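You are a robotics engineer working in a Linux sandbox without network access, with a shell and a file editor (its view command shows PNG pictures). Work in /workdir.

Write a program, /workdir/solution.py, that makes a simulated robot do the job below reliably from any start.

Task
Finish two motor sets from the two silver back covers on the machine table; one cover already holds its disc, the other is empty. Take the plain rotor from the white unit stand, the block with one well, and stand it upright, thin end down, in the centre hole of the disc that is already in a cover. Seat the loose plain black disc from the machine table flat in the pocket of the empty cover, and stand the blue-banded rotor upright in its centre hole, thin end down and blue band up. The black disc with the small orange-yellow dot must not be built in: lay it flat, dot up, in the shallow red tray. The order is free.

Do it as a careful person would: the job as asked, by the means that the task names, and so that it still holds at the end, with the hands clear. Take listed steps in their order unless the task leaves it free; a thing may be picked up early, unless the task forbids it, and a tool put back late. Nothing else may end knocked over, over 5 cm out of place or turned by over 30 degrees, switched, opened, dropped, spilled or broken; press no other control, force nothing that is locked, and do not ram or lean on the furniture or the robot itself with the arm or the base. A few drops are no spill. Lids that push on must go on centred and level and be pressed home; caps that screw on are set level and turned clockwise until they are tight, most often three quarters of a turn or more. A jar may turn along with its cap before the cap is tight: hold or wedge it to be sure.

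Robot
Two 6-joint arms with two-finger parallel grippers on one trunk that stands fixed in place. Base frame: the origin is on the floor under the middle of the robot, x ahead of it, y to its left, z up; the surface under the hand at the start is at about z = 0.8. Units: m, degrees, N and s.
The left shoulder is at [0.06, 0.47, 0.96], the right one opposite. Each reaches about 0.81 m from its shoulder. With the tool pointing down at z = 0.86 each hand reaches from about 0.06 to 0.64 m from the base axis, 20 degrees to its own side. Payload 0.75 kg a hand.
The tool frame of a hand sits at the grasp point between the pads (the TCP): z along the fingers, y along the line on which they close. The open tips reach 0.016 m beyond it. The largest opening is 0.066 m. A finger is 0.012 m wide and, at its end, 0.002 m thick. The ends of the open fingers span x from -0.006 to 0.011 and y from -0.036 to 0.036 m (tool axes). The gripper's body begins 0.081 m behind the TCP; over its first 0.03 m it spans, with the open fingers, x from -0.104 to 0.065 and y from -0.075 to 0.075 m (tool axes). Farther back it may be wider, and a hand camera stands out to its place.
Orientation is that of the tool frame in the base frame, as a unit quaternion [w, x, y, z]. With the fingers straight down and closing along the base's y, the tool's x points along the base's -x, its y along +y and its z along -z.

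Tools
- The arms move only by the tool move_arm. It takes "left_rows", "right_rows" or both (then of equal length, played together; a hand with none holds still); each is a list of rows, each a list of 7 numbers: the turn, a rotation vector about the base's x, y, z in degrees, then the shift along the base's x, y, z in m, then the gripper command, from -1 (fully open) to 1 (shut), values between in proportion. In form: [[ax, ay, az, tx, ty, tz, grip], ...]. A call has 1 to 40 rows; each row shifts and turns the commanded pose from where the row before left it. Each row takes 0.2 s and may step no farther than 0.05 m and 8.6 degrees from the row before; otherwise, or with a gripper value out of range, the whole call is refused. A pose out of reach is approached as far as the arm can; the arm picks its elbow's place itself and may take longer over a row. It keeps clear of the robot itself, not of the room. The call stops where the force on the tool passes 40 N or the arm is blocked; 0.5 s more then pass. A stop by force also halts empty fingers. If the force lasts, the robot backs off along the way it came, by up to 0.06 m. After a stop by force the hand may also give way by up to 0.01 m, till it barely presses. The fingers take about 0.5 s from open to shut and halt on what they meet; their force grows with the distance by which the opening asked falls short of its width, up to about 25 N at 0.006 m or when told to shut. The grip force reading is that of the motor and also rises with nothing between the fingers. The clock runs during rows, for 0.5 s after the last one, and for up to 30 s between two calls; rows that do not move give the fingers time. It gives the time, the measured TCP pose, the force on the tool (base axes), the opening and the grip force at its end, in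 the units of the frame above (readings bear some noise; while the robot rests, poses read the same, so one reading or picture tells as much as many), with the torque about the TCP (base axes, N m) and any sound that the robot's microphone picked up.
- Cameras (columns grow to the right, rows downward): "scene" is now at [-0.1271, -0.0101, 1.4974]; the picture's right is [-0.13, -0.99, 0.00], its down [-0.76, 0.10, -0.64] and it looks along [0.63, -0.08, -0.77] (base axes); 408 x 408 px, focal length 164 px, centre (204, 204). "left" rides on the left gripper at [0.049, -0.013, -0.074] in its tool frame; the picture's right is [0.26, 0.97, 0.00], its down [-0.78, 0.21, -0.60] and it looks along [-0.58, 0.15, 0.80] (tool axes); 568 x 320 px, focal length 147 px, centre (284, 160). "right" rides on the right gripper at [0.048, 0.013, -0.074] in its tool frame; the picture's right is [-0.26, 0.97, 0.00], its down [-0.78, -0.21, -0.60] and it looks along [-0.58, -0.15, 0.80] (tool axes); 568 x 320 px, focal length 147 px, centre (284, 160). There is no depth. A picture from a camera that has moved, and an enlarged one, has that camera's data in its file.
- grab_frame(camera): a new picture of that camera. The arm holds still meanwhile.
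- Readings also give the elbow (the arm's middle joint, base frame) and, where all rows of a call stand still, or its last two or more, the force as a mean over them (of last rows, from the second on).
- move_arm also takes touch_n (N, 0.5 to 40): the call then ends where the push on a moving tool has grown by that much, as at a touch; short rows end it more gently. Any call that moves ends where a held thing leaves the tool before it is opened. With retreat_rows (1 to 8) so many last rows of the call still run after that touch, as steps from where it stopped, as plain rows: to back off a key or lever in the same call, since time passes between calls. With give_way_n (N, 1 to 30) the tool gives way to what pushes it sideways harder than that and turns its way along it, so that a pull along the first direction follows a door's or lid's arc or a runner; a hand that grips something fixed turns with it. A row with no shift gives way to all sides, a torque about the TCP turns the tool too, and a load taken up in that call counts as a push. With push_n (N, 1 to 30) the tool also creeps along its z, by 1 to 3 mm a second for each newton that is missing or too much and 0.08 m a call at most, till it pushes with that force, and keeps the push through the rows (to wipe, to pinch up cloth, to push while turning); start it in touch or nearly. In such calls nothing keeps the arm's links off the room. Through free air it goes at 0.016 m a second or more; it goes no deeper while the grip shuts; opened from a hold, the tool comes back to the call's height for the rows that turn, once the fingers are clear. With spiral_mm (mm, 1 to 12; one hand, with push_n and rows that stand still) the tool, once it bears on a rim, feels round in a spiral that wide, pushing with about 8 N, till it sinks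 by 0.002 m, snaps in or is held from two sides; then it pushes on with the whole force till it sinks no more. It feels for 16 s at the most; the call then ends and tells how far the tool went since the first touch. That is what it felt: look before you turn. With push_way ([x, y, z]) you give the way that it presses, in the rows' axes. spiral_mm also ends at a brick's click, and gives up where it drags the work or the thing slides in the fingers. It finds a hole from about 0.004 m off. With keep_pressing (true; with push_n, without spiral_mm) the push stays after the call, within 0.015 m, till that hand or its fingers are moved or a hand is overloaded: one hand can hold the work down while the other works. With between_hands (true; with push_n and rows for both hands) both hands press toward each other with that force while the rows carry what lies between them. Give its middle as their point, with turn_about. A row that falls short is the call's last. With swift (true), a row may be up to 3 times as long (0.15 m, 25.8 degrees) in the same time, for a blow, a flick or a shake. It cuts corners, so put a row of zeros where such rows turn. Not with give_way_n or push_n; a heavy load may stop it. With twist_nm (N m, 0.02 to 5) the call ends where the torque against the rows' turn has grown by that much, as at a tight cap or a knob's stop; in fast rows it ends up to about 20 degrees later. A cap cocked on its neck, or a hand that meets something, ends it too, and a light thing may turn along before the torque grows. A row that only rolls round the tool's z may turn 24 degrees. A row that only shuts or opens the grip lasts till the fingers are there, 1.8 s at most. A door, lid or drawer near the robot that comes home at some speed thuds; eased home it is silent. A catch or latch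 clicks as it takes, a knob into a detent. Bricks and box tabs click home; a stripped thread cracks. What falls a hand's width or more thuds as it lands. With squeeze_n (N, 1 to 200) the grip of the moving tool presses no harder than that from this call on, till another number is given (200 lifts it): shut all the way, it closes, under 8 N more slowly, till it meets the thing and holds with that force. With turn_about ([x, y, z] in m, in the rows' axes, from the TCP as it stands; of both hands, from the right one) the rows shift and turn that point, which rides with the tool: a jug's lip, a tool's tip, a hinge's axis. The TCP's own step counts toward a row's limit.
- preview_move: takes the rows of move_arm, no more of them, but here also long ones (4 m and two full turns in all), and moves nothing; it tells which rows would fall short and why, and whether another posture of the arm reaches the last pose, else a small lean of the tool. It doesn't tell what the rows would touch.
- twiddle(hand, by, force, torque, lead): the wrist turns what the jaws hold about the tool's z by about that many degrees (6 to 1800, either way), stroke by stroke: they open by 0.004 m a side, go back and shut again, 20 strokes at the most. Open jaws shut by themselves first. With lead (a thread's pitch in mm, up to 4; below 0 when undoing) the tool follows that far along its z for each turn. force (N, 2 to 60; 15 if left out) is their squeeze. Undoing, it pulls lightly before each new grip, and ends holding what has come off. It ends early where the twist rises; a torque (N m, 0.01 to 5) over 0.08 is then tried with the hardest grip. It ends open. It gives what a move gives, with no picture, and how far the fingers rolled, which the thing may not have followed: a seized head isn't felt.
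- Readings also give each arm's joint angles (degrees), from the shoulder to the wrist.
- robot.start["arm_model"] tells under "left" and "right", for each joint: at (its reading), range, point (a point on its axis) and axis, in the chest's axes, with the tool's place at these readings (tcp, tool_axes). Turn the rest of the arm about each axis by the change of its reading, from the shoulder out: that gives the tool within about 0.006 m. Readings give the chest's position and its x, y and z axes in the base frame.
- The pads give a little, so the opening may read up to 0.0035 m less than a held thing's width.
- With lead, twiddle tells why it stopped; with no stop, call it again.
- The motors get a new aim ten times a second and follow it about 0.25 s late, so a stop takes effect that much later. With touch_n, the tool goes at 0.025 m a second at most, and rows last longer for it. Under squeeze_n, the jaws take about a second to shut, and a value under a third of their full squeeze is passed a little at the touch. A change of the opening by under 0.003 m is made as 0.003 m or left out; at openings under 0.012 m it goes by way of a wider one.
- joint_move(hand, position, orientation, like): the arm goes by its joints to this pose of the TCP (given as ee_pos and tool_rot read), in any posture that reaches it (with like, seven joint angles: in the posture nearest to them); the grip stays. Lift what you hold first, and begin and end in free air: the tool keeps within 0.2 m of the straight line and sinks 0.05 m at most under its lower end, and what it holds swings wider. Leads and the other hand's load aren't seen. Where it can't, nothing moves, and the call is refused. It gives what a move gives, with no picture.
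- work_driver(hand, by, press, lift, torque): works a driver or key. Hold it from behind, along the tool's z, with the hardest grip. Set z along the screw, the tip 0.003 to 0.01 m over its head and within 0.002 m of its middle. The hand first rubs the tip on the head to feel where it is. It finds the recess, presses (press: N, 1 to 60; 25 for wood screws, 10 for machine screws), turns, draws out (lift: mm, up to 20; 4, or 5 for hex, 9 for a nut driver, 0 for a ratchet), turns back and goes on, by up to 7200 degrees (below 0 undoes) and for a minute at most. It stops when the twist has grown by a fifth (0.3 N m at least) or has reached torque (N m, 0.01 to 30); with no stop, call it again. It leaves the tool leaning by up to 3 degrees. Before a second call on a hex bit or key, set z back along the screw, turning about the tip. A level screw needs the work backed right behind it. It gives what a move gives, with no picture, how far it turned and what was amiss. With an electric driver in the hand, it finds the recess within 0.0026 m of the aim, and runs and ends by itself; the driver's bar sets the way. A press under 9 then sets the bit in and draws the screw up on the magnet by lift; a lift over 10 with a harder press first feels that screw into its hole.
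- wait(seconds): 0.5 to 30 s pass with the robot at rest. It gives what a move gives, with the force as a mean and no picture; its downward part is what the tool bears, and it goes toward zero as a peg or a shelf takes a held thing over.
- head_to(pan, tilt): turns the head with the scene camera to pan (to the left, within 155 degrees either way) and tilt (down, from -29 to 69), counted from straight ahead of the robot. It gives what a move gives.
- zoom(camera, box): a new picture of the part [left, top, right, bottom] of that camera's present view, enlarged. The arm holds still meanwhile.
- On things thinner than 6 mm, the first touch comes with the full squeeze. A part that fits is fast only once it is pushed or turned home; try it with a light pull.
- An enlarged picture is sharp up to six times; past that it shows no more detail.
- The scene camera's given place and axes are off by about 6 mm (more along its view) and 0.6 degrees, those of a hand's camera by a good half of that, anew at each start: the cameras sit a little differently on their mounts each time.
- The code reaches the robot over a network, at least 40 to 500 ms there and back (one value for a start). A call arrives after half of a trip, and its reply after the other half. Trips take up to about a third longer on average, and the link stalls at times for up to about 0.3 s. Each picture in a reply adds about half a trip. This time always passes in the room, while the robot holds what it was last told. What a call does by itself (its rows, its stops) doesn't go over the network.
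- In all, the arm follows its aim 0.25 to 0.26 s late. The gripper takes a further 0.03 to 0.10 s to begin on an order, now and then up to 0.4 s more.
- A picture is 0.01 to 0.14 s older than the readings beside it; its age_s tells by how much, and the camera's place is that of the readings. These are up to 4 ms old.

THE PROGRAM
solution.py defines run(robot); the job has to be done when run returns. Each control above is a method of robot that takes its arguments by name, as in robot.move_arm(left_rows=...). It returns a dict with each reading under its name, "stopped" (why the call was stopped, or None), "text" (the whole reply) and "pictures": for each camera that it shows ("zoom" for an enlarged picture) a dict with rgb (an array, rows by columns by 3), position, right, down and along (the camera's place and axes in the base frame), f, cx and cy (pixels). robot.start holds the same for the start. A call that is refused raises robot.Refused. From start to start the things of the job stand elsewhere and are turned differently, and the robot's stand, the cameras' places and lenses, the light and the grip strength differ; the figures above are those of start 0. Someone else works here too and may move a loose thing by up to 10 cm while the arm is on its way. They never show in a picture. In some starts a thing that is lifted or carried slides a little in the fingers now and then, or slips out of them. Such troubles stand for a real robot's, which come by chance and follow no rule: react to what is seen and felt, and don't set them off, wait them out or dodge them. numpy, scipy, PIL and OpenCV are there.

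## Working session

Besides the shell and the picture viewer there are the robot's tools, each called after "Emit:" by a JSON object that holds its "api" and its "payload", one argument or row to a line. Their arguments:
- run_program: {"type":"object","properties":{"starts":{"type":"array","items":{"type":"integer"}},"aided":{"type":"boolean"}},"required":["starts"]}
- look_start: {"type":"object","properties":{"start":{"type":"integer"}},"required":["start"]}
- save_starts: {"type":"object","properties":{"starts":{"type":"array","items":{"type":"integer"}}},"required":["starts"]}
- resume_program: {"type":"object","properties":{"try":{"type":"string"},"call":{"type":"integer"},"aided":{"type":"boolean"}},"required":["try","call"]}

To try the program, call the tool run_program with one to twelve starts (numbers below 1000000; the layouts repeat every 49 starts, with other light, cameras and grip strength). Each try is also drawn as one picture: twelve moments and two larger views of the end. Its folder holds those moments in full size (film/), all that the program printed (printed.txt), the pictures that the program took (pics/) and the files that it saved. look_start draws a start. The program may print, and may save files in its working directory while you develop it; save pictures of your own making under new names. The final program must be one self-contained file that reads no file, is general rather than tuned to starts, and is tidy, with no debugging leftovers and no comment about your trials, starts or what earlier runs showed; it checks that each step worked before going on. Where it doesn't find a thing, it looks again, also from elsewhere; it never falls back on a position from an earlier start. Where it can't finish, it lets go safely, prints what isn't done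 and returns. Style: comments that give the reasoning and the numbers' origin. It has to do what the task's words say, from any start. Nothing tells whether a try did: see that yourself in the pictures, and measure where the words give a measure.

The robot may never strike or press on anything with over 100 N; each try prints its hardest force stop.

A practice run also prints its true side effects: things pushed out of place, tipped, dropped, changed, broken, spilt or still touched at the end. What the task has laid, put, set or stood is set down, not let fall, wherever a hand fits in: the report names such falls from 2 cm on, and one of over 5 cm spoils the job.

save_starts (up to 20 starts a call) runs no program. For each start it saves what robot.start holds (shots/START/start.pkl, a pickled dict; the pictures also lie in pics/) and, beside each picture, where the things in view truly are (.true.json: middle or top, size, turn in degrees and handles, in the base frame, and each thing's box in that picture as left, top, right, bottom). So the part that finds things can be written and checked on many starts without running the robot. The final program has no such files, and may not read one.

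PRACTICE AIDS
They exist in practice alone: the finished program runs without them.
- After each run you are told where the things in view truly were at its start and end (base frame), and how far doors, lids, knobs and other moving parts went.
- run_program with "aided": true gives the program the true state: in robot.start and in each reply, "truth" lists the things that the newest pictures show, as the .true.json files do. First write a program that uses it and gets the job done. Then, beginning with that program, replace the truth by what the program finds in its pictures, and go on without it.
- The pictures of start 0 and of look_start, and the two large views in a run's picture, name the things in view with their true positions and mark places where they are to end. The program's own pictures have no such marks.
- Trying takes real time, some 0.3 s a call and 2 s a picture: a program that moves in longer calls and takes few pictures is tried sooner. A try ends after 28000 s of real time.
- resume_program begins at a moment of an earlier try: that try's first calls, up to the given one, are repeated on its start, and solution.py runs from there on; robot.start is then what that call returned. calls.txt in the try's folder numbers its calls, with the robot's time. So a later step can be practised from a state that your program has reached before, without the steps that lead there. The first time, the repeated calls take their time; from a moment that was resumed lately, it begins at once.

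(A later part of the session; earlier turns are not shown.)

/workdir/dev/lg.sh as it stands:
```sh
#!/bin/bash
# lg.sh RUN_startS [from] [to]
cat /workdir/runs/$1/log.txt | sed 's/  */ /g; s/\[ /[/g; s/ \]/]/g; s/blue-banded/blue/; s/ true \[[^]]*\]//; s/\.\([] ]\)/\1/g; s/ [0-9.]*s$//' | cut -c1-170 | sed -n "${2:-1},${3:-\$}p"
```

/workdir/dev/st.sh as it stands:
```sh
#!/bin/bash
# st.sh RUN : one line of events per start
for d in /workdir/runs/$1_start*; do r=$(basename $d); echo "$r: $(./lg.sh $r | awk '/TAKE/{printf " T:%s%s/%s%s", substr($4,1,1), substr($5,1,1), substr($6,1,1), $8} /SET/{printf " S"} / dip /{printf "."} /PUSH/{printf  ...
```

```bash
cd /workdir/dev; ./st.sh 044; ./lg.sh 044_start80 1 75
```

```text
044_start65:  | T:pr/l45 S.. T:pd/r5 S. T:dd/r35 S ! ! | T:dd/r35 S ! S ! S.. | T:br/r55 ! | T:br/r65 Sd !d S.. |
044_start78:  | T:pr/l50 S... T:pd/r5 S. T:dd/r15 S.. T:br/r60 Sd.. |
044_start79:  | T:pr/l45 S.. T:pd/r5 S. T:dd/r25 S. T:br/r60 Sd.. |
044_start80:  | T:pr/r55 ! miss:plain | SEARCH miss:plain miss:plain T:pd/r5 S. T:dd/r25 S. T:br/r60 Sd... SEARCH miss:plain | ! miss:plain | SEARCH miss:plain miss:plain miss:plain | SEARCH miss:plain miss:plain miss:plain | !
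044_start81:  | T:pr/l45 S.. T:pd/r5 S. T:dd/r15 S. T:br/r60 Sd.. |
044_start82:  | T:pr/l50 S.. T:pd/r15 S.. T:dd/r25 ! | T:dd/r25 S. T:br/r60 Sd.. |
044_start84:  | T:pr/l45 S.. T:pd/r5 S. T:dd/r25 S. T:br/r65 ! | T:br/r60 S.. |
044_start86:  | T:pr/l50 S.. T:pd/r5 S. T:dd/r25 S. T:br/r60 Sd... |
044_start88:  | T:pr/l45 S.. T:pd/r5 S.. T:dd/r35 S. T:br/r60 Sd.. |
044_start98:  | T:pr/l110 ! miss:plain | SEARCH T:pr/l40 ! miss:plain | T:pd/r15 S. T:dd/r15 S. T:br/r60 Sd ! ! | ! miss:plain | T:br/r55 Sd ! ! miss:plain | T:br/r55 S.... SEARCH miss:plain miss:plain miss:plain | SEARCH miss:plain miss:plain miss:plain | SEARCH miss:plain | ! miss:plain | !
 5.6 c1 travel right to [330 -440 1040] miss [-1.6 0.6 0.4 0.3 0.2 0] q [6.3 -16.6 111.2 0.3 85.5 6.2] zero [0 0 0 0 0 0]
 5.6 c2 fingers right True [1.9 -3.2 3.8 0.1 -0 -0.2]
 11.8 c3 travel left to [330 440 1040] miss [0 -2.3 1.2 -0.3 -0.1 -0.2] q [6.6 -16.4 110.9 0.3 85.4 6.4] zero [0 0 0 0 0 0]
 11.8 c4 fingers left True [0.7 3.7 2.9 0 0 -0.1]
 11.8 c13 find stand Stand err [165.8 -515.9 -0] tilt 0.0/0
 11.8 c13 find tray Tray at [691.6 -262.4 815.1] tilt 0.2
 11.8 c13 find filled cover Cover err [14 -11.4 -0] tilt 0.1/0
 11.8 c13 find empty cover EmptyCover err [70.9 -399.6 -0] tilt 0.0/0
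 11.8 c13 v001 scene built-in disc ok f1146 sup 1.00 n 40 sur 0.7 err [12.9 -11.7 0.5] tilt 0.1/0
 11.8 c13 find plain disc Disc err [10 -9.6 0.5] tilt 0.0/0
 11.8 c13 find dotted disc Disc err [13.4 -11.1 -0.2] tilt 0.0/0
 11.8 c13 find blue rotor BlueRotor err [9.4 -11.6 0] tilt 90.0/90
 11.8 c13 find plain rotor Rotor err [64.6 -49.7 -92] tilt 90.0/0
 11.8 c13 STOCK done [0, 0, 0, 0]
 11.8 c13 TAKE plain rotor right lean 55
 44.1 c14 jaws 54 -> 54.0
 56.7 c16 travel right to [541.1 21.5 914.4] miss [-1.3 0.5 -3.6 -0.5 0.4 -0.1] q [40.4 57.5 32.4 21.7 60.4 121.3] zero [0 0 0 0 0 0]
 56.7 c16 fingers right True [1.9 -3.2 3.8 0.1 -0 -0.2]
 56.7 c17 v002 right plain rotor FAIL f178 sup 0.21 n 29 sur 2.1 err [64.6 -49.7 -92] tilt 90.0/0
 56.7 c18 v003 right plain rotor FAIL f172 sup 0.21 n 29 sur 1.7 err [64.6 -49.7 -92] tilt 90.0/0
 56.7 c18 PRINT the right camera does not show the plain rotor where it should be
 69.5 c20 travel right to [330 -440 1040] miss [3.6 -0.5 3.4 0.4 0.6 0.1] q [5.8 -15.4 109.6 0.5 86.4 5.6] zero [0 0 0 0 0 0]
 69.5 c20 fingers right True [1.9 -3.2 3.8 0.1 -0 -0.2]
 69.5 c20 fingers left True [0.7 3.7 2.9 0 0 -0.1]
 69.5 c29 v004 scene stand ok f1146 sup 0.53 n 51 sur 1.7 err [161.8 -511.8 -0.1] tilt 0.1/0
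 69.5 c29 v005 scene tray ok f1146 sup 0.77 n 60 sur 2.1 err [12.9 -15 0.1] tilt 0.3/0
 69.5 c29 v006 scene filled cover ok f1146 sup 0.75 n 54 sur 1.9 err [15.5 -11.6 -0.1] tilt 0.1/0
 69.5 c29 v007 scene empty cover ok f1146 sup 0.86 n 124 sur 0.4 err [11.3 -10.9 -0] tilt 0.0/0
 69.5 c29 v008 scene plain disc ok f1146 sup 1.00 n 104 sur 0.2 err [10.9 -8.7 0.5] tilt 0.0/0
 69.5 c29 v009 scene dotted disc ok f1146 sup 1.00 n 104 sur 0.3 err [14.5 -10.5 -0.2] tilt 0.0/0
 69.5 c29 v010 scene blue rotor ok f1146 sup 0.66 n 116 sur 0.5 err [10.1 -10.7 0] tilt 90.0/90
 69.5 c29 find plain rotor MISSING
 69.5 c29 STOCK done [0, 0, 0, 0]
 69.5 c29 SEARCH
 101.3 c30 travel right to [420 -120 1060] miss [1.2 2 0.5 -0.3 0.1 0.3] q [53.4 15.7 74.1 -24.8 72.9 56.7] zero [0 0 0 0 0 0]
 101.3 c31 v011 right empty cover ok f195 sup 0.91 n 131 sur 1.5 err [11.5 -14.6 -0] tilt 0.0/0
 101.3 c32 v012 right blue rotor ok f457 sup 0.75 n 99 sur 4.9 err [8.4 -8.8 0.1] tilt 89.9/90
 101.3 c33 v013 right stand FAIL f756 sup 0.39 n 37 sur 2.9 err [158.6 -508.5 -0.1] tilt 0.1/0
 101.3 c46 find plain rotor MISSING
 138.9 c47 travel right to [330 -440 1040] miss [-1.3 -1 2.6 0.2 0.1 -0.2] q [5.8 -16.9 110.2 1.4 86.8 7.4] zero [0.2 0.3 0.6 -1.2 -0.9 -1.1]
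 145.0 c48 travel left to [420 120 1060] miss [0.6 0.4 0 0 -0.1 0.1] q [53.4 15.2 75 -25 72.5 57.4] zero [0 0 0 0 0 0]
 145.0 c49 v014 left filled cover ok f196 sup 0.88 n 21 sur 1.5 err [11.2 -6.8 -0.1] tilt 0.1/0
 145.0 c49 v015 left built-in disc FAIL f196 None err [10.9 -6.7 0.4] tilt 0.1/0
 145.0 c50 v016 left stand ok f311 sup 0.54 n 20 sur 1.6 err [157.4 -502.4 -0.1] tilt 0.0/0
 145.0 c59 find plain rotor MISSING
 182.2 c60 travel left to [330 440 1040] miss [-1.3 -0.6 1 -0.4 0.2 0] q [5.5 -16.9 111.3 4.3 86.5 7.3] zero [0.7 0.4 -0.2 -3.8 -0.9 -1.2]
 182.2 c60 TAKE plain disc right lean 5
 184.2 c61 jaws 66 -> 65.9
 189.4 c62 travel right to [336.9 -215.4 883.5] miss [-0.2 -1.8 -0.7 -0.1 0.3 -0.2] q [42.8 9.3 112.9 -1.7 53.8 31.4] zero [0.8 0.3 0.5 -1.1 -0.9 -1]
 189.4 c62 fingers right True [1.8 -3.2 3.8 0.1 0 -0.1]
 189.4 c63 v017 right plain disc ok f260 sup 1.00 n 104 sur 1.9 err [6.3 0.1 0.6] tilt 0.0/0
 189.4 c64 v018 right blue rotor ok f515 sup 0.69 n 129 sur 1.4 err [6.6 -1.5 0.1] tilt 89.9/90
 189.4 c65 v019 right empty cover ok f883 sup 0.79 n 114 sur 1.9 err [7.5 -0.6 -0.2] tilt 0.0/0
 192.5 c66 line miss [-0.1 1.1 -0.5 -0.1 0] F [-1 -2 -4] over -5.3
 192.5 c67 v020 right plain disc ok f196 sup 1.00 n 104 sur 1.1 err [5.6 1 0.6] tilt 0.1/0
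 194.5 c68 line miss [0.4 0.2 0.5 -0 -0] F [-1 -2 -3] over -5.2
 194.5 c69 v021 right plain disc ok f179 sup 1.00 n 104 sur 0.9 err [5.5 1.2 0.6] tilt 0.1/0
 196.2 c70 edge miss [0 -0.2 0.1 -0.2 0] F [1 1 -4]
 197.5 c71 jaws 0 -> 59.6
 197.5 c72 v022 right plain disc HELD ok f421 sup 1.00 n 93 sur 0.3 err [5.2 1.2 -0.1] tilt 0.7/0
 197.5 c72 taken; grip error [0.3 -0.1 -0 -0 -0.5 -0]
 197.5 c72 SET plain disc
 200.7 c73 line miss [0.5 2.2 1 0.2 -0.1] F [8 9 -2] over -4.8
 200.7 c74 v023 right plain disc HELD ok f434 sup 1.00 n 93 sur 0.1 err [5.7 0.7 -0.1] tilt 0.5/0
 200.7 c74 relieved q [44.7 13.6 113.9 -3.4 49.7 32.6] over -4.8 limit 10.7
 205.6 c75 travel right to [483.2 -158.7 874.9] miss [-2.1 -0 -0.6 0 0.2 -0.1] q [36.2 35.3 73.2 0.8 67.5 -7.5] zero [-0.1 -0 0.4 0.3 -1.5 -1.7]
 205.6 c76 v024 right plain disc HELD ok f434 sup 0.88 n 82 sur 0.1 err [4.5 1.2 -0.8] tilt 0.3/1
 205.6 c77 v025 right empty cover ok f408 sup 0.84 n 32 sur 1.8 err [6.6 -0.4 -0.1] tilt 0.1/0
 205.6 c78 v026 right blue rotor ok f322 sup 0.79 n 68 sur 1.6 err [6.5 -1.4 0.1] tilt 90.0/90
 208.0 c79 line miss [-0.2 -1.4 -2.9 -0.1 0.2] F [11 8 -4] over -2.2
 208.0 c80 v027 right plain disc HELD ok f434 sup 0.81 n 75 sur 0.1 err [6.9 -0.2 -0.2] tilt 0.3/1
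 208.0 c81 v028 right empty cover ok f310 sup 0.86 n 31 sur 0.6 err [7.4 -0.7 -0.1] tilt 0.1/0
 208.0 c81 v029 right plain disc HELD ok f310 sup 0.80 n 74 sur 0.4 err [7 -0.4 0] tilt 0.2/1
 209.9 c82 edge miss [-0.6 -1.1 3.5 -0.1 0.3] F [-2 -2 -4]
 211.3 c83 edge miss [-1.5 0.9 -0.3 -0.1 0.3] F [5 5 -2]
```

View /workdir/runs/044_start80/film.png

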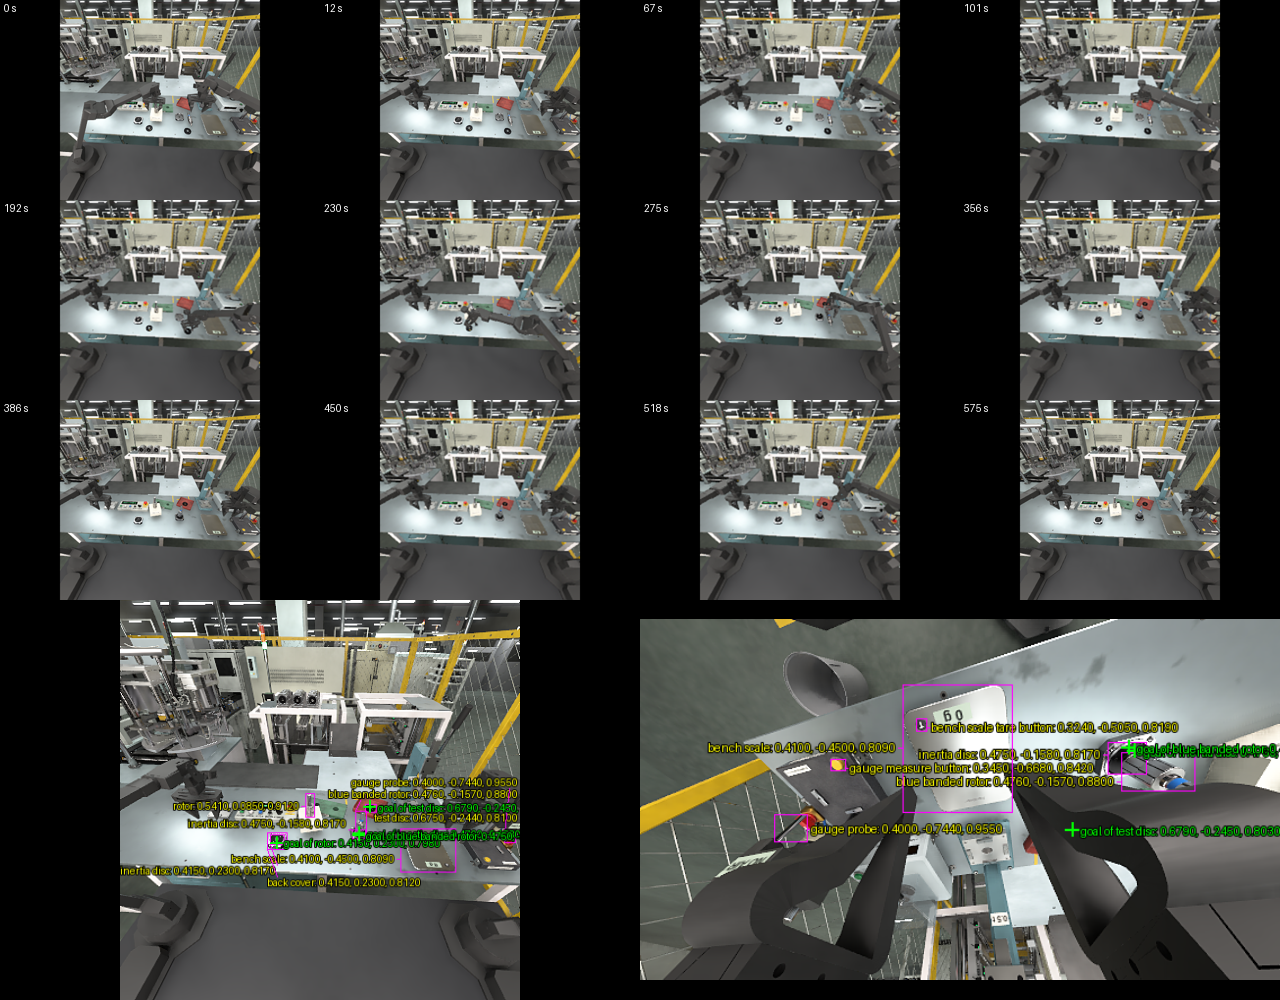

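```bash
cd /workdir/dev; wc -l parts/*.py; ./lg.sh 044_start98 1 40; ls ../runs/044_start98 ../runs/044_start98/pics | head -60
```

```text
   199 parts/10_geometry.py
   133 parts/20_pictures.py
   289 parts/30_shapes.py
   157 parts/40_belief.py
   257 parts/50_arm.py
   462 parts/60_world.py
   278 parts/70_plans.py
   408 parts/80_job.py
  2183 total
 4.1 c1 travel right to [330 -440 1040] miss [1.4 2.5 -0.9 0.3 0.2 -0.1] q [6.6 -15.9 110.9 0.3 85.2 6.6] zero [0 0 0 0 0 0]
 4.1 c2 fingers right True [3 1.5 3.5 0.1 -0.1 0]
 11.1 c3 travel left to [330 440 1040] miss [0.2 -1.4 1.4 -0.4 0 -0.2] q [6.4 -16.3 110.8 0.4 85.5 6.1] zero [0 0 0 0 0 0]
 11.1 c4 fingers left True [-1.6 4.4 -5.1 0 0.1 0.1]
 11.1 c13 find stand Stand err [155.8 -506.9 -0] tilt 0.0/0
 11.1 c13 find tray Tray at [661.1 -273 815] tilt 0.1
 11.1 c13 find filled cover Cover err [3.4 -2.6 -0] tilt 0.0/0
 11.1 c13 find empty cover EmptyCover err [2.1 -2.2 -0] tilt 0.0/0
 11.1 c13 v001 scene built-in disc ok f1027 sup 1.00 n 40 sur 0.7 err [3.2 -2.9 0.5] tilt 0.0/0
 11.1 c13 find plain disc Disc err [1.9 -2.3 0.5] tilt 0.0/0
 11.1 c13 find dotted disc Disc err [2.6 -3.8 -0.2] tilt 0.0/0
 11.1 c13 find blue rotor BlueRotor err [0.9 -2.2 0] tilt 90.0/90
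 11.1 c13 find plain rotor Rotor err [54.5 -41.3 -92] tilt 90.0/0
 11.1 c13 STOCK done [0, 0, 0, 0]
 11.1 c13 TAKE plain rotor left lean 110
 47.0 c14 jaws 54 -> 53.9
 58.8 c16 travel left to [530.9 32.8 914.8] miss [6.4 2.4 43.4 -3.6 -1.8 1.9] q [39.7 46.7 40.8 9.4 67 -52.3] zero [0 0 0 0 0 0]
 58.8 c16 fingers left True [-1.6 4.4 -5.1 0 0.1 0.1]
 58.8 c17 v002 left plain rotor FAIL f149 sup 0.30 n 34 sur 3.2 err [56.5 -36.3 -94] tilt 90.0/7
 58.8 c18 v003 left plain rotor FAIL f147 sup 0.27 n 37 sur 2.1 err [56.5 -36.3 -94] tilt 90.0/7
 58.8 c18 PRINT the left camera does not show the plain rotor where it should be
 58.8 c18 fingers right True [3 1.5 3.5 0.1 -0.1 0]
 70.6 c20 travel left to [330 440 1040] miss [-3.3 -4.8 -26.3 -1.6 1.7 -1.1] q [6.1 -15.2 115.2 1.8 81.6 4.7] zero [0 0 0 0 0 0]
 70.6 c20 fingers left True [-1.6 4.4 -5.1 0 0.1 0.1]
 70.6 c29 v004 scene stand ok f1027 sup 0.55 n 53 sur 1.5 err [154.3 -502 -0.1] tilt 0.1/0
 70.6 c29 v005 scene tray ok f1027 sup 1.00 n 78 sur 1.8 at [662.4 -271.8 815.1] tilt 0.1
 70.6 c29 v006 scene filled cover ok f1027 sup 0.69 n 50 sur 1.6 err [4 -3.8 -0] tilt 0.1/0
 70.6 c29 v007 scene empty cover ok f1027 sup 0.78 n 113 sur 0.6 err [2.8 -2.4 -0] tilt 0.0/0
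 70.6 c29 v008 scene plain disc ok f1027 sup 1.00 n 104 sur 0.3 err [2.9 -2 0.6] tilt 0.1/0
 70.6 c29 v009 scene dotted disc ok f1027 sup 1.00 n 104 sur 0.0 err [3.6 -3.2 -0.2] tilt 0.0/0
 70.6 c29 v010 scene blue rotor ok f1027 sup 0.70 n 124 sur 0.8 err [1.8 -1.5 0] tilt 90.0/90
 70.6 c29 find plain rotor MISSING
 70.6 c29 STOCK done [0, 0, 0, 0]
 70.6 c29 SEARCH
 103.8 c30 travel right to [420 -120 1060] miss [0.2 -1.4 1.9 -0.1 -0.4 0.1] q [53.4 14.9 75.2 -25.2 72.4 57.2] zero [0 0 0 0 0 0]
 103.8 c31 v011 right empty cover ok f192 sup 0.96 n 113 sur 2.0 err [5 -4.3 -0.1] tilt 0.0/0
 103.8 c32 v012 right blue rotor ok f493 sup 0.75 n 71 sur 1.8 err [4.4 0.6 0] tilt 90.0/90
 103.8 c33 v013 right stand FAIL f733 sup 0.44 n 42 sur 2.6 err [156.3 -498 -0.1] tilt 0.1/0
 103.8 c42 find plain rotor Rotor err [91.6 170 -53.8] tilt 58.5/0
 145.6 c43 travel right to [330 -440 1040] miss [-2.4 1.2 -1.1 0.4 0.4 -0.1] q [5.3 -16.8 110.8 4.2 85.3 7.4] zero [1 0.3 0.7 -3.7 0.1 -1.1]
../runs/044_start98:
calls.txt
film
film.png
log.txt
moves.pkl
pics
printed.txt
solution.py
start.pkl
v001.pkl
v002.pkl
v002.png
v003.pkl
v003.png
v004.pkl
v011.pkl
v011.png
v012.pkl
v012.png
v013.pkl
v013.png
v014.pkl
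v014.png
v015.pkl
v015.png
v016.pkl
v023.pkl
v023.png
v024.pkl
v024.png
v025.pkl
v025.png
v026.pkl
v026.png
v027.pkl
v027.png
v028.pkl
v028.png
v029.pkl
v029.png
v030.pkl
v030.png
v031.pkl
v031.png
v032.pkl
v032.png
v033.pkl
v033.png
v034.pkl
v034.png
v035.pkl
v035.png
v036.pkl
v036.png
v037.pkl
v037.png
v038.pkl
v038.png
v039.pkl
```

```bash
cd /workdir/dev; cat parts/20_pictures.py parts/30_shapes.py
```

```text
# ---------------------------------------------------------------- pictures

# What an edge of an outline looks like. The first three have a sign: the named quantity grows
# along the edge's normal. Polished steel mirrors its surroundings, so its edges have none.
BRIGHTER, BLUER, REDDER, ANY_EDGE = range(4)

# Colours at the level of View, where the table is at about 150; wide enough for a colour cast.
COLOURS = {
    "black": lambda r, g, b: r + g + b < 3 * 65,
    "bright": lambda r, g, b: r + g + b > 3 * 100,
    "red": lambda r, g, b: r > 1.35 * g + 5,
    "blue": lambda r, g, b: (b > 1.35 * r + 12) & (b > 1.08 * g),
    "yellow": lambda r, g, b: (r > 1.3 * b + 25) & (g > b + 15),
}


def sample(image, pixels):
    """Bilinear samples at an (n, m, 2) array of pixels."""
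    pixels = pixels.astype(np.float32)
    return cv2.remap(image, pixels[..., 0], pixels[..., 1], cv2.INTER_LINEAR)


class View:
    """A picture with its camera's data."""

    def __init__(self, picture):
        self.rgb, self.f = picture["rgb"], picture["f"]
        self.centre = np.array([picture["cx"], picture["cy"]]) - 0.5    # as an array index
        self.size = np.array(self.rgb.shape[1::-1])
        left, _, right = np.linalg.svd(np.stack([picture[k] for k in ("right", "down", "along")], 1))
        self.read_pose = frame(picture["position"], left @ right)
        # Scaled to a fixed level, so that thresholds hold in any light.
        self.level = 150 / max(np.percentile(self.rgb[::4, ::4].mean(2), 80), 60)
        self.hidden = np.zeros(self.rgb.shape[:2], np.uint8)    # where the fingers are
        self._gradients, self._fields = {}, {}

    def project(self, points):
        return self.centre + self.f * points[..., :2] / np.maximum(points[..., 2:], 1e-3)

    def from_above(self, camera, low, high, pixel):
        """What a camera at the same place would show of the table between two corners if it
        looked straight down. There a thing keeps its size wherever it lies."""
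        centre = np.array([camera[0, 3] - low[0], high[1] - camera[1, 3]]) / pixel
        xs, ys = np.meshgrid(np.arange(low[0] + pixel / 2, high[0], pixel), np.arange(high[1] - pixel / 2, low[1], -pixel))
        pixels = self.project(apply(inverse(camera), np.stack([xs, ys, 0 * xs + TABLE_Z], -1)))
        view = View(dict(rgb=sample(self.rgb, pixels), f=(camera[2, 3] - TABLE_Z) / pixel, cx=centre[0], cy=centre[1],
                         position=camera[:3, 3], right=[1, 0, 0], down=[0, -1, 0], along=-UP))
        view.level = self.level
        return view

    def pixel_rates(self, points, origin):
        """How the pixels of points move with a twist of their body about origin: (n, 2, 6)."""
        rates = np.zeros((len(points), 2, 3))
        rates[:, 0, 0] = rates[:, 1, 1] = 1
        rates[:, :, 2] = -points[:, :2] / points[:, 2:]
        rates *= (self.f / points[:, 2])[:, None, None]
        return np.concatenate([rates, np.cross((points - origin)[:, None], rates)], 2)

    def shows(self, pixels, border=3):
        inside = ((pixels > border) & (pixels < self.size - 1 - border)).all(-1)
        u, v = np.clip(np.rint(pixels), 0, self.size - 1).astype(int).T
        return inside & (self.hidden[v, u] == 0)

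    def share(self, colour, points):
        """What share of the points that show has this colour; none if hardly any show."""
        pixels = self.project(points)
        u, v = np.rint(pixels[self.shows(pixels)]).astype(int).T
        return COLOURS[colour](*(self.rgb[v, u] * self.level).T).mean() if len(u) > 5 else 0.0

    def gradients(self, blur):
        """Gradients (along u, along v) of brightness, blueness and redness."""
        if blur not in self._gradients:
            rgb = (self.rgb * self.level).astype(np.float32)
            red, green, blue = cv2.split(cv2.GaussianBlur(rgb, (0, 0), blur))
            layers = cv2.merge([(red + green + blue) / 3, blue - red, red - green])
            self._gradients[blur] = [cv2.Sobel(layers, cv2.CV_32F, *way, scale=blur / 8)
                                     for way in ((1, 0), (0, 1))]
        return self._gradients[blur]

    def field(self, look, blur):
        """Edge directions as two layers, of length near 1 on clear edges and near 0 on grain."""
        if (look, blur) not in self._fields:
            du, dv = self.gradients(blur)
            if look == ANY_EDGE:    # the doubled angle takes the sign away
                size = (du ** 2 + dv ** 2).sum(2) + 3.0 ** 2
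                layers = (du ** 2 - dv ** 2).sum(2) / size, 2 * (du * dv).sum(2) / size
            else:
                du, dv = du[..., look], dv[..., look]
                size = np.sqrt(du ** 2 + dv ** 2 + 5.0 ** 2)
                layers = du / size, dv / size
            self._fields[look, blur] = layers
        return self._fields[look, blur]

    def score_shifts(self, pixels, normals, looks, reach, blur, stride, shares=1.0):
        """How well an outline lies on edges (1: all of it) at each shift up to reach pixels."""
        steps = int(np.ceil(reach / stride))
        pad = steps * stride
        total = np.zeros((2 * steps + 1, 2 * steps + 1), np.float32)
        doubled = np.stack([normals[:, 0] ** 2 - normals[:, 1] ** 2, 2 * normals.prod(1)], 1)
        weights = (np.where(looks == ANY_EDGE, doubled.T, normals.T) * shares).T.astype(np.float32)
        centres = np.rint(pixels).astype(int)
        first = np.maximum(0, -((centres - pad) // stride))     # clip the window to the picture
        last = np.minimum(2 * steps, (self.size - 1 - centres + pad) // stride) + 1
        low, high = centres - pad + first * stride, centres - pad + (last - 1) * stride + 1
        for look, weight, a, b, c, d in itertools.compress(zip(looks, weights, first, last, low, high),
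                                                           (last > first).all(1)):
            for layer, factor in zip(self.field(look, blur), weight):
                total[a[1]:b[1], a[0]:b[0]] += factor * layer[c[1]:d[1]:stride, c[0]:d[0]:stride]
        offsets = np.arange(-pad, pad + 1, stride)
        return total / len(pixels), np.stack(np.meshgrid(offsets, offsets), -1)

    def find_edges(self, pixels, normals, looks, reach):
        """Distance along each normal to the best edge within reach, and whether there is one."""
        steps = np.arange(-reach, reach + 0.1, 0.5)
        line = pixels[:, None] + normals[:, None] * steps[:, None]
        du, dv = (sample(layers, line) for layers in self.gradients(1.0))
        nu, nv = normals[:, 0, None, None], normals[:, 1, None, None]
        across, along = du * nu + dv * nv, du * nv - dv * nu
        rows, layer, signless = np.arange(len(pixels)), np.minimum(looks, 2), looks == ANY_EDGE
        across, along = (np.where(signless[:, None], np.linalg.norm(g, axis=2), g[rows, :, layer])
                         for g in (across, along))
        middle = across[:, 1:-1]
        peak = ((middle >= across[:, :-2]) & (middle >= across[:, 2:]) & (middle > 3.5)
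                & (np.abs(along[:, 1:-1]) < 0.4 * middle + 1))
        # Reflections inside steel are often stronger than its outline, so strength counts
        # little there and nearness decides.
        merit = np.where(signless[:, None], np.minimum(middle, 10), np.minimum(middle, 30))
        best = (peak * merit / (1 + (steps[1:-1] / reach) ** 2)).argmax(1)
        a, b, c = (across[rows, best + k] for k in range(3))
        fraction = np.clip((a - c) / np.minimum(2 * (a - 2 * b + c), -1e-6), -0.5, 0.5)
        return steps[best + 1] + 0.5 * fraction, peak[rows, best]


# ---------------------------------------------------------------- shapes
# The parts' sizes were measured on enlarged pictures. An outline is a table with one row per
# edge point: place (3), tangent (3), direction in which the look grows (3), look (1).

def edge_rows(points, tangents, outward, look):
    rows = np.empty((len(points), 10))
    rows[:, :3], rows[:, 3:6], rows[:, 6:9], rows[:, 9] = points, tangents, outward, look
    return rows


def ring(radius, height, count, look, sign=1):
    outward = circle(count)
    tangents = outward[:, [1, 0, 2]] * [-1, 1, 0]
    return edge_rows(radius * outward + height * UP, tangents, sign * outward, look)


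def segment(start, end, count, outward, look):
    points = start + (np.arange(count)[:, None] + 0.5) / count * (end - start)
    return edge_rows(points, unit(end - start), outward, look)


def prism_rim(corners, height, look):
    """Top rim of an upright prism, its corners given counterclockwise; a point every 7 mm."""
    corners = np.c_[corners, np.full(len(corners), height)]
    return np.vstack([segment(a, b, round(np.linalg.norm(b - a) / (7 * MM)), unit(np.cross(b - a, UP)), look)
                      for a, b in zip(corners, np.roll(corners, -1, 0))])


def facing(rim, eye):
    """Which rows of an upright wall's rim lie on the side toward the eye."""
    return ((eye - rim[:, :3])[:, :2] * rim[:, 6:8]).sum(1) > 0


def wall_outline(rim, depth, eye):
    """Outline of an upright body from its top rim: the near side shows the foot instead."""
    rim = rim.copy()
    rim[facing(rim, eye), 2] -= depth
    return rim


def rectangle(half_x, half_y):
    return np.array([[half_x, half_y], [-half_x, half_y], [-half_x, -half_y], [half_x, -half_y]])


def patch(radii, height):
    """Points on level rings, where a colour is looked for."""
    return np.vstack([radius * MM * circle(60) + height * UP for radius in radii])


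def behind(cylinders, points, eye):
    """Which points are hidden from the eye by coaxial cylinders (bottom, top, radius)."""
    ray = eye - points + 1e-9
    a, b = (ray[:, :2] ** 2).sum(1), (ray[:, :2] * points[:, :2]).sum(1)
    hidden = np.zeros(len(points), bool)
    for bottom, top, radius in cylinders:
        slack = 0.2 * MM        # so that a body does not hide its own outline
        square = b ** 2 - a * ((points[:, :2] ** 2).sum(1) - (radius - slack) ** 2)
        root = np.sqrt(np.maximum(square, 0))
        ends = (np.array([[bottom + slack], [top - slack]]) - points[:, 2]) / ray[:, 2]
        enter = np.maximum(np.maximum((-b - root) / a, ends.min(0)), 0)
        hidden |= (square > 0) & (enter < np.minimum(np.minimum((root - b) / a, ends.max(0)), 1))
    return hidden


def gap_from(*beyond):
    """Distance from a body, given how far points lie beyond its bounds; negative inside."""
    beyond = np.column_stack(beyond)
    return np.linalg.norm(np.maximum(beyond, 0), axis=1) + np.minimum(beyond.max(1), 0)


class Shape:
    """cylinders hide what is behind them; colour is found at the points of spots; yaws is
    the turns that a search tries, up to the angle after which the shape repeats; misfit is the
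    share by which a fitted outline may be off in size; with a support of sure, a search ends."""

    cylinders, colour, spots, yaws, misfit, sure = [], None, None, [0.0], 0.003, 0.58

    @classmethod
    def bare(cls, rows, pose, screens=()):
        """The rows that a camera sees past the shape itself and past screens (pose, cylinders)."""
        eye = inverse(pose)[:3, 3]
        for into, cylinders in [(np.eye(4), cls.cylinders), *screens]:
            rows = rows[~behind(cylinders, apply(into, rows[:, :3]), apply(into, eye))]
        return rows

    @classmethod
    def edges(cls, pose, screens=()):
        return cls.bare(cls.outline(inverse(pose)[:3, 3]), pose, screens)

    @classmethod
    def has_colour(cls, view, pose, screens=()):
        return not cls.colour or view.share(cls.colour, apply(pose, cls.bare(cls.spots, pose, screens))) > 0.4

    @classmethod
    def gap(cls, points):
        radii, z = np.hypot(points[:, 0], points[:, 1]), points[:, 2]
        return np.min([gap_from(radii - radius, np.maximum(bottom - z, z - top))
                       for bottom, top, radius in cls.cylinders], 0)

    @classmethod
    def surface(cls):
        """Points that stand for the shape when it is carried."""
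        return np.vstack([radius * circle(12) + z * UP for *ends, radius in cls.cylinders for z in ends])


class Disc(Shape):
    """Black disc with a bright hub. Its origin is the middle of its top face."""

    RADIUS, THICKNESS, HUB, MASS = 29.5 * MM, 9 * MM, 9 * MM, 0.15
    cylinders = [(-THICKNESS, 0, RADIUS)]
    colour, spots, sure = "black", patch(range(12, 28, 2), 0), 0.8
    rim, hub = ring(RADIUS, 0, 64, BRIGHTER), ring(HUB, 0, 40, BRIGHTER, -1)
    resting = frame((0, 0, TABLE_Z + THICKNESS))

    @classmethod
    def outline(cls, eye):
        return np.vstack([wall_outline(cls.rim, cls.THICKNESS, eye), cls.hub])


class SeatedDisc(Disc):
    """In a pocket's shade the black rim does not show; the hub does."""

    @classmethod
    def outline(cls, eye):
        return cls.hub


class Cover(Shape):
    """Square cover with cut corners, a round boss and a pocket. Origin: the middle of its foot."""

    HALF, CORNER, PLATE, TOP = 40 * MM, 26.1 * MM, 20 * MM, 24 * MM
    FLOOR, POCKET, MOUTH = 13 * MM, 31.5 * MM, 32.7 * MM
    yaws, resting = np.arange(0, 90, 15) * DEG, frame((0, 0, TABLE_Z))
    rim = prism_rim([(HALF, CORNER), (CORNER, HALF), (-CORNER, HALF), (-HALF, CORNER), (-HALF, -CORNER),
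                     (-CORNER, -HALF), (CORNER, -HALF), (HALF, -CORNER)], PLATE, ANY_EDGE)
    mouth = ring(MOUTH, TOP, 32, ANY_EDGE)
    seat = frame((0, 0, FLOOR + Disc.THICKNESS))

    @classmethod
    def outline(cls, eye):
        return np.vstack([wall_outline(cls.rim, cls.PLATE, eye), cls.mouth])

    @classmethod
    def gap(cls, points):
        across = np.abs(points[:, :2])
        corner = (across.sum(1) - cls.HALF - cls.CORNER) / np.sqrt(2)
        return gap_from(np.maximum(across.max(1) - cls.HALF, corner), points[:, 2] - cls.TOP)


class EmptyCover(Cover):
    """The bearing on the pocket's floor is matt: hole, light ring, dark seal, light ring."""

    bearing = np.vstack([ring(radius * MM, Cover.FLOOR, 24, BRIGHTER, sign)
                         for radius, sign in ((6.8, 1), (9.2, -1), (11.9, 1))])

    @classmethod
    def outline(cls, eye):
        points = cls.bearing[:, :3]
        at_mouth = points + (eye - points) * (cls.TOP - cls.FLOOR) / (eye[2] - cls.FLOOR)
        return np.vstack([super().outline(eye), cls.bearing[np.hypot(*at_mouth[:, :2].T) < cls.POCKET]])


class Rotor(Shape):
    """Stepped steel shaft. Origin: the middle of its thick body; z points from the thin end."""

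    FOOT, RADIUS, MASS = -67 * MM, 20 * MM, 0.65
    cylinders = (np.array([(0, 24, 6), (24, 30, 8.5), (30, 36, 12), (36, 98, 20), (98, 104, 11),
                           (104, 160, 9.5)]) * MM + [FOOT, FOOT, 0])
    yaws, resting = np.arange(0, 360, 5) * DEG, frame((0, 0, TABLE_Z + RADIUS), rot([0, np.pi / 2, 0]))
    foot, on_foot = frame(FOOT * UP), frame(-FOOT * UP)     # the foot in the rotor's frame, and the reverse
    misfit = 0.03       # as the light falls, the end plates show one edge or the other
    # The chamfered foot, two steps, the body's ends and the chamfered top; the seams in the body.
    rims, seams = (np.vstack([ring(radius * MM, (height - 67) * MM, count, ANY_EDGE) for height, radius, count in rings])
                   for rings in ([(0, 5, 16), (24, 8.5, 12), (30, 12, 12), (36, 20, 24), (98, 20, 24), (160, 8.5, 12)],
                                 [(38.2, 20, 20), (67, 20, 24), (95.8, 20, 20)]))
    flank = np.vstack([segment(np.array([radius, 0, bottom + MM]), np.array([radius, 0, top - MM]), count, UP, 0)
                       for (bottom, top, radius), count in zip(cylinders, (12, 2, 2, 18, 1, 12))])

    @classmethod
    def outline(cls, eye):
        radii, heights = cls.flank[:, :1], cls.flank[:, 2:3]
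        grazing = np.arccos(np.minimum(radii / np.hypot(eye[0], eye[1]), 1))
        rows = [cls.rims, cls.seams] if np.linalg.norm(eye) < 0.25 else [cls.rims]      # too fine from afar
        for angles in (bearing(eye) - grazing, bearing(eye) + grazing):     # where the sight grazes it
            outward = np.c_[np.cos(angles), np.sin(angles), 0 * angles]
            rows.append(edge_rows(radii * outward + heights * UP, UP, outward, ANY_EDGE))
        return np.vstack(rows)

    @classmethod
    def heights_for(cls, width):
        """Heights on the axis, about 12 mm apart, at which the rotor is nearest to this width."""
        misses = np.abs(2 * cls.cylinders[:, 2] - width)
        return [height for bottom, top, _ in cls.cylinders[misses < misses.min() + 3.5 * MM]
                for height in np.arange(bottom + 4 * MM, top, 12 * MM)]


class BlueRotor(Rotor):
    BAND = Rotor.FOOT + 108 * MM, Rotor.FOOT + 118.5 * MM
    colour, spots = "blue", patch([9.6], np.mean(BAND) + MM)
    band = np.vstack([ring(9.6 * MM, height, 24, BLUER) for height in BAND])
    band[:, 6:9] = np.repeat([UP, -UP], 24, 0)

    @classmethod
    def outline(cls, eye):
        return np.vstack([super().outline(eye), cls.band])


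class Stand(Shape):
    """White block with the well in its middle. Origin: the middle of its foot."""

    HALF, TOP = 55 * MM, 68 * MM
    cylinders = [(0, TOP, HALF)]
    colour, spots = "bright", patch([35, 45], TOP)
    yaws, resting = np.arange(0, 90, 10) * DEG, frame((0, 0, TABLE_Z))
    rim = prism_rim(rectangle(HALF, HALF), TOP, ANY_EDGE)
    seat = frame((0, 0, TOP + 31 * MM))     # the rotor's body, 62 mm long, rests on the top

    @classmethod
    def outline(cls, eye):
        return np.vstack([wall_outline(cls.rim, cls.TOP, eye), cls.rim[facing(cls.rim, eye)]])

    @classmethod
    def gap(cls, points):
        return gap_from(np.abs(points[:, :2]) - cls.HALF, points[:, 2] - cls.TOP)


class Tray(Shape):
    """Shallow red tray. Origin: the middle of its foot."""

    HALF, TOP, FLOOR, WALL = np.array([78, 73]) * MM, 30 * MM, 4 * MM, 4 * MM
    colour, spots = "red", patch([20, 40, 60], 10 * MM)
    yaws, resting = np.arange(0, 180, 10) * DEG, frame((0, 0, TABLE_Z))
    rim = prism_rim(rectangle(*HALF), TOP, REDDER)
    rim = rim[(np.abs(rim[:, :2]) < HALF - 10 * MM).any(1)]     # the corners are round

    @classmethod
    def outline(cls, eye):
        return wall_outline(cls.rim, cls.TOP, eye) * ([1] * 6 + [-1] * 3 + [1])

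    @classmethod
    def holds(cls, pose):
        """Whether a disc at this pose is in the tray. Beside it, it would be far farther out."""
        return (np.abs(pose[:2, 3]) < cls.HALF - Disc.RADIUS / 2).all() and pose[2, 3] < cls.TOP

    @classmethod
    def gap(cls, points):
        """From the wall, taken 10 mm thicker outward so that no finger seems to fit through it."""
        beyond = gap_from(np.abs(points[:, :2]) - cls.HALF)
        return gap_from(np.maximum(beyond - 10 * MM, -beyond - cls.WALL), points[:, 2] - cls.TOP)


class Gripper:
    """The hand in its tool frame; a finger's y counts outward from its pad."""

    TIP, TIP_X = 15.5 * MM, (-4 * MM, 6.4 * MM)
    POINT = frame((np.mean(TIP_X), 0, TIP))     # the end of the shut fingers
    PAD = 3 * MM * UP                           # where a rotor's axis passes between them
    # The three straight edges of a fingertip that the hand's camera sees, and their outsides.
    EDGES = np.array([[(6.44, 2.09, 15), (10.34, 10.77, -5), (1, 0, 0)],
                      [(5, 0, 15.42), (-2.5, 0, 15.5), (0, -0.5, 1)],
                      [(-3.96, 0.11, 14), (-11.4, 2.14, -6), (-1, -0.5, 0)]]) * MM
    TAPER = np.array([[(-4, 0, 15.5), (-4, 2, 15.5), (6.4, 2, 15.5), (6.4, 0, 15.5)],
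                      [(-27, 4, -55), (-27, 30, -55), (20, 31, -55), (20, 4, -55)]]) * MM
    # With its bow and its slide, this is what a finger hides from the camera.
    HULL = np.vstack([*TAPER, np.array([(20, 41, -41), (22, 50, -66), (-27, 0, -80)]) * MM])
    # Spheres of 12 mm that fill the body, the bracket behind it and the camera.
    BODY = np.array([(*point, 12) for point in itertools.chain(
        itertools.product((-23, 0, 23), range(-63, 64, 21), (-87, -105, -122)),
        itertools.product((-92, -70, -48), (-18, 0, 18), (-97, -122)),
        itertools.product((40, 54), (-15, 0, 15), (-78, -95)))]) * MM

    @staticmethod
    def on_both(points, opening):
        return [(points + [0, opening / 2, 0]) * [1, side, 1] for side in (1, -1)]

    @classmethod
    def outline(cls, opening):
        return np.vstack([segment(*(line + [0, opening / 2, 0]) * [1, side, 1], 10, outward * [1, side, 1], BRIGHTER)
                          for side in (1, -1) for line, outward in zip(cls.EDGES[:, :2], cls.EDGES[:, 2])])

    @classmethod
    def fingers(cls, opening):
        """Points along the fingers' edges."""
        shares = np.array([0, 0.06, 0.12, 0.2, 0.3, 0.4, 0.55, 0.7, 0.85, 1])[:, None, None]
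        corners = cls.TAPER[0] + shares * (cls.TAPER[1] - cls.TAPER[0])
        points = np.concatenate([corners, (corners + np.roll(corners, 1, 1)) / 2]).reshape(-1, 3)
        return np.vstack(cls.on_both(points, opening))
```

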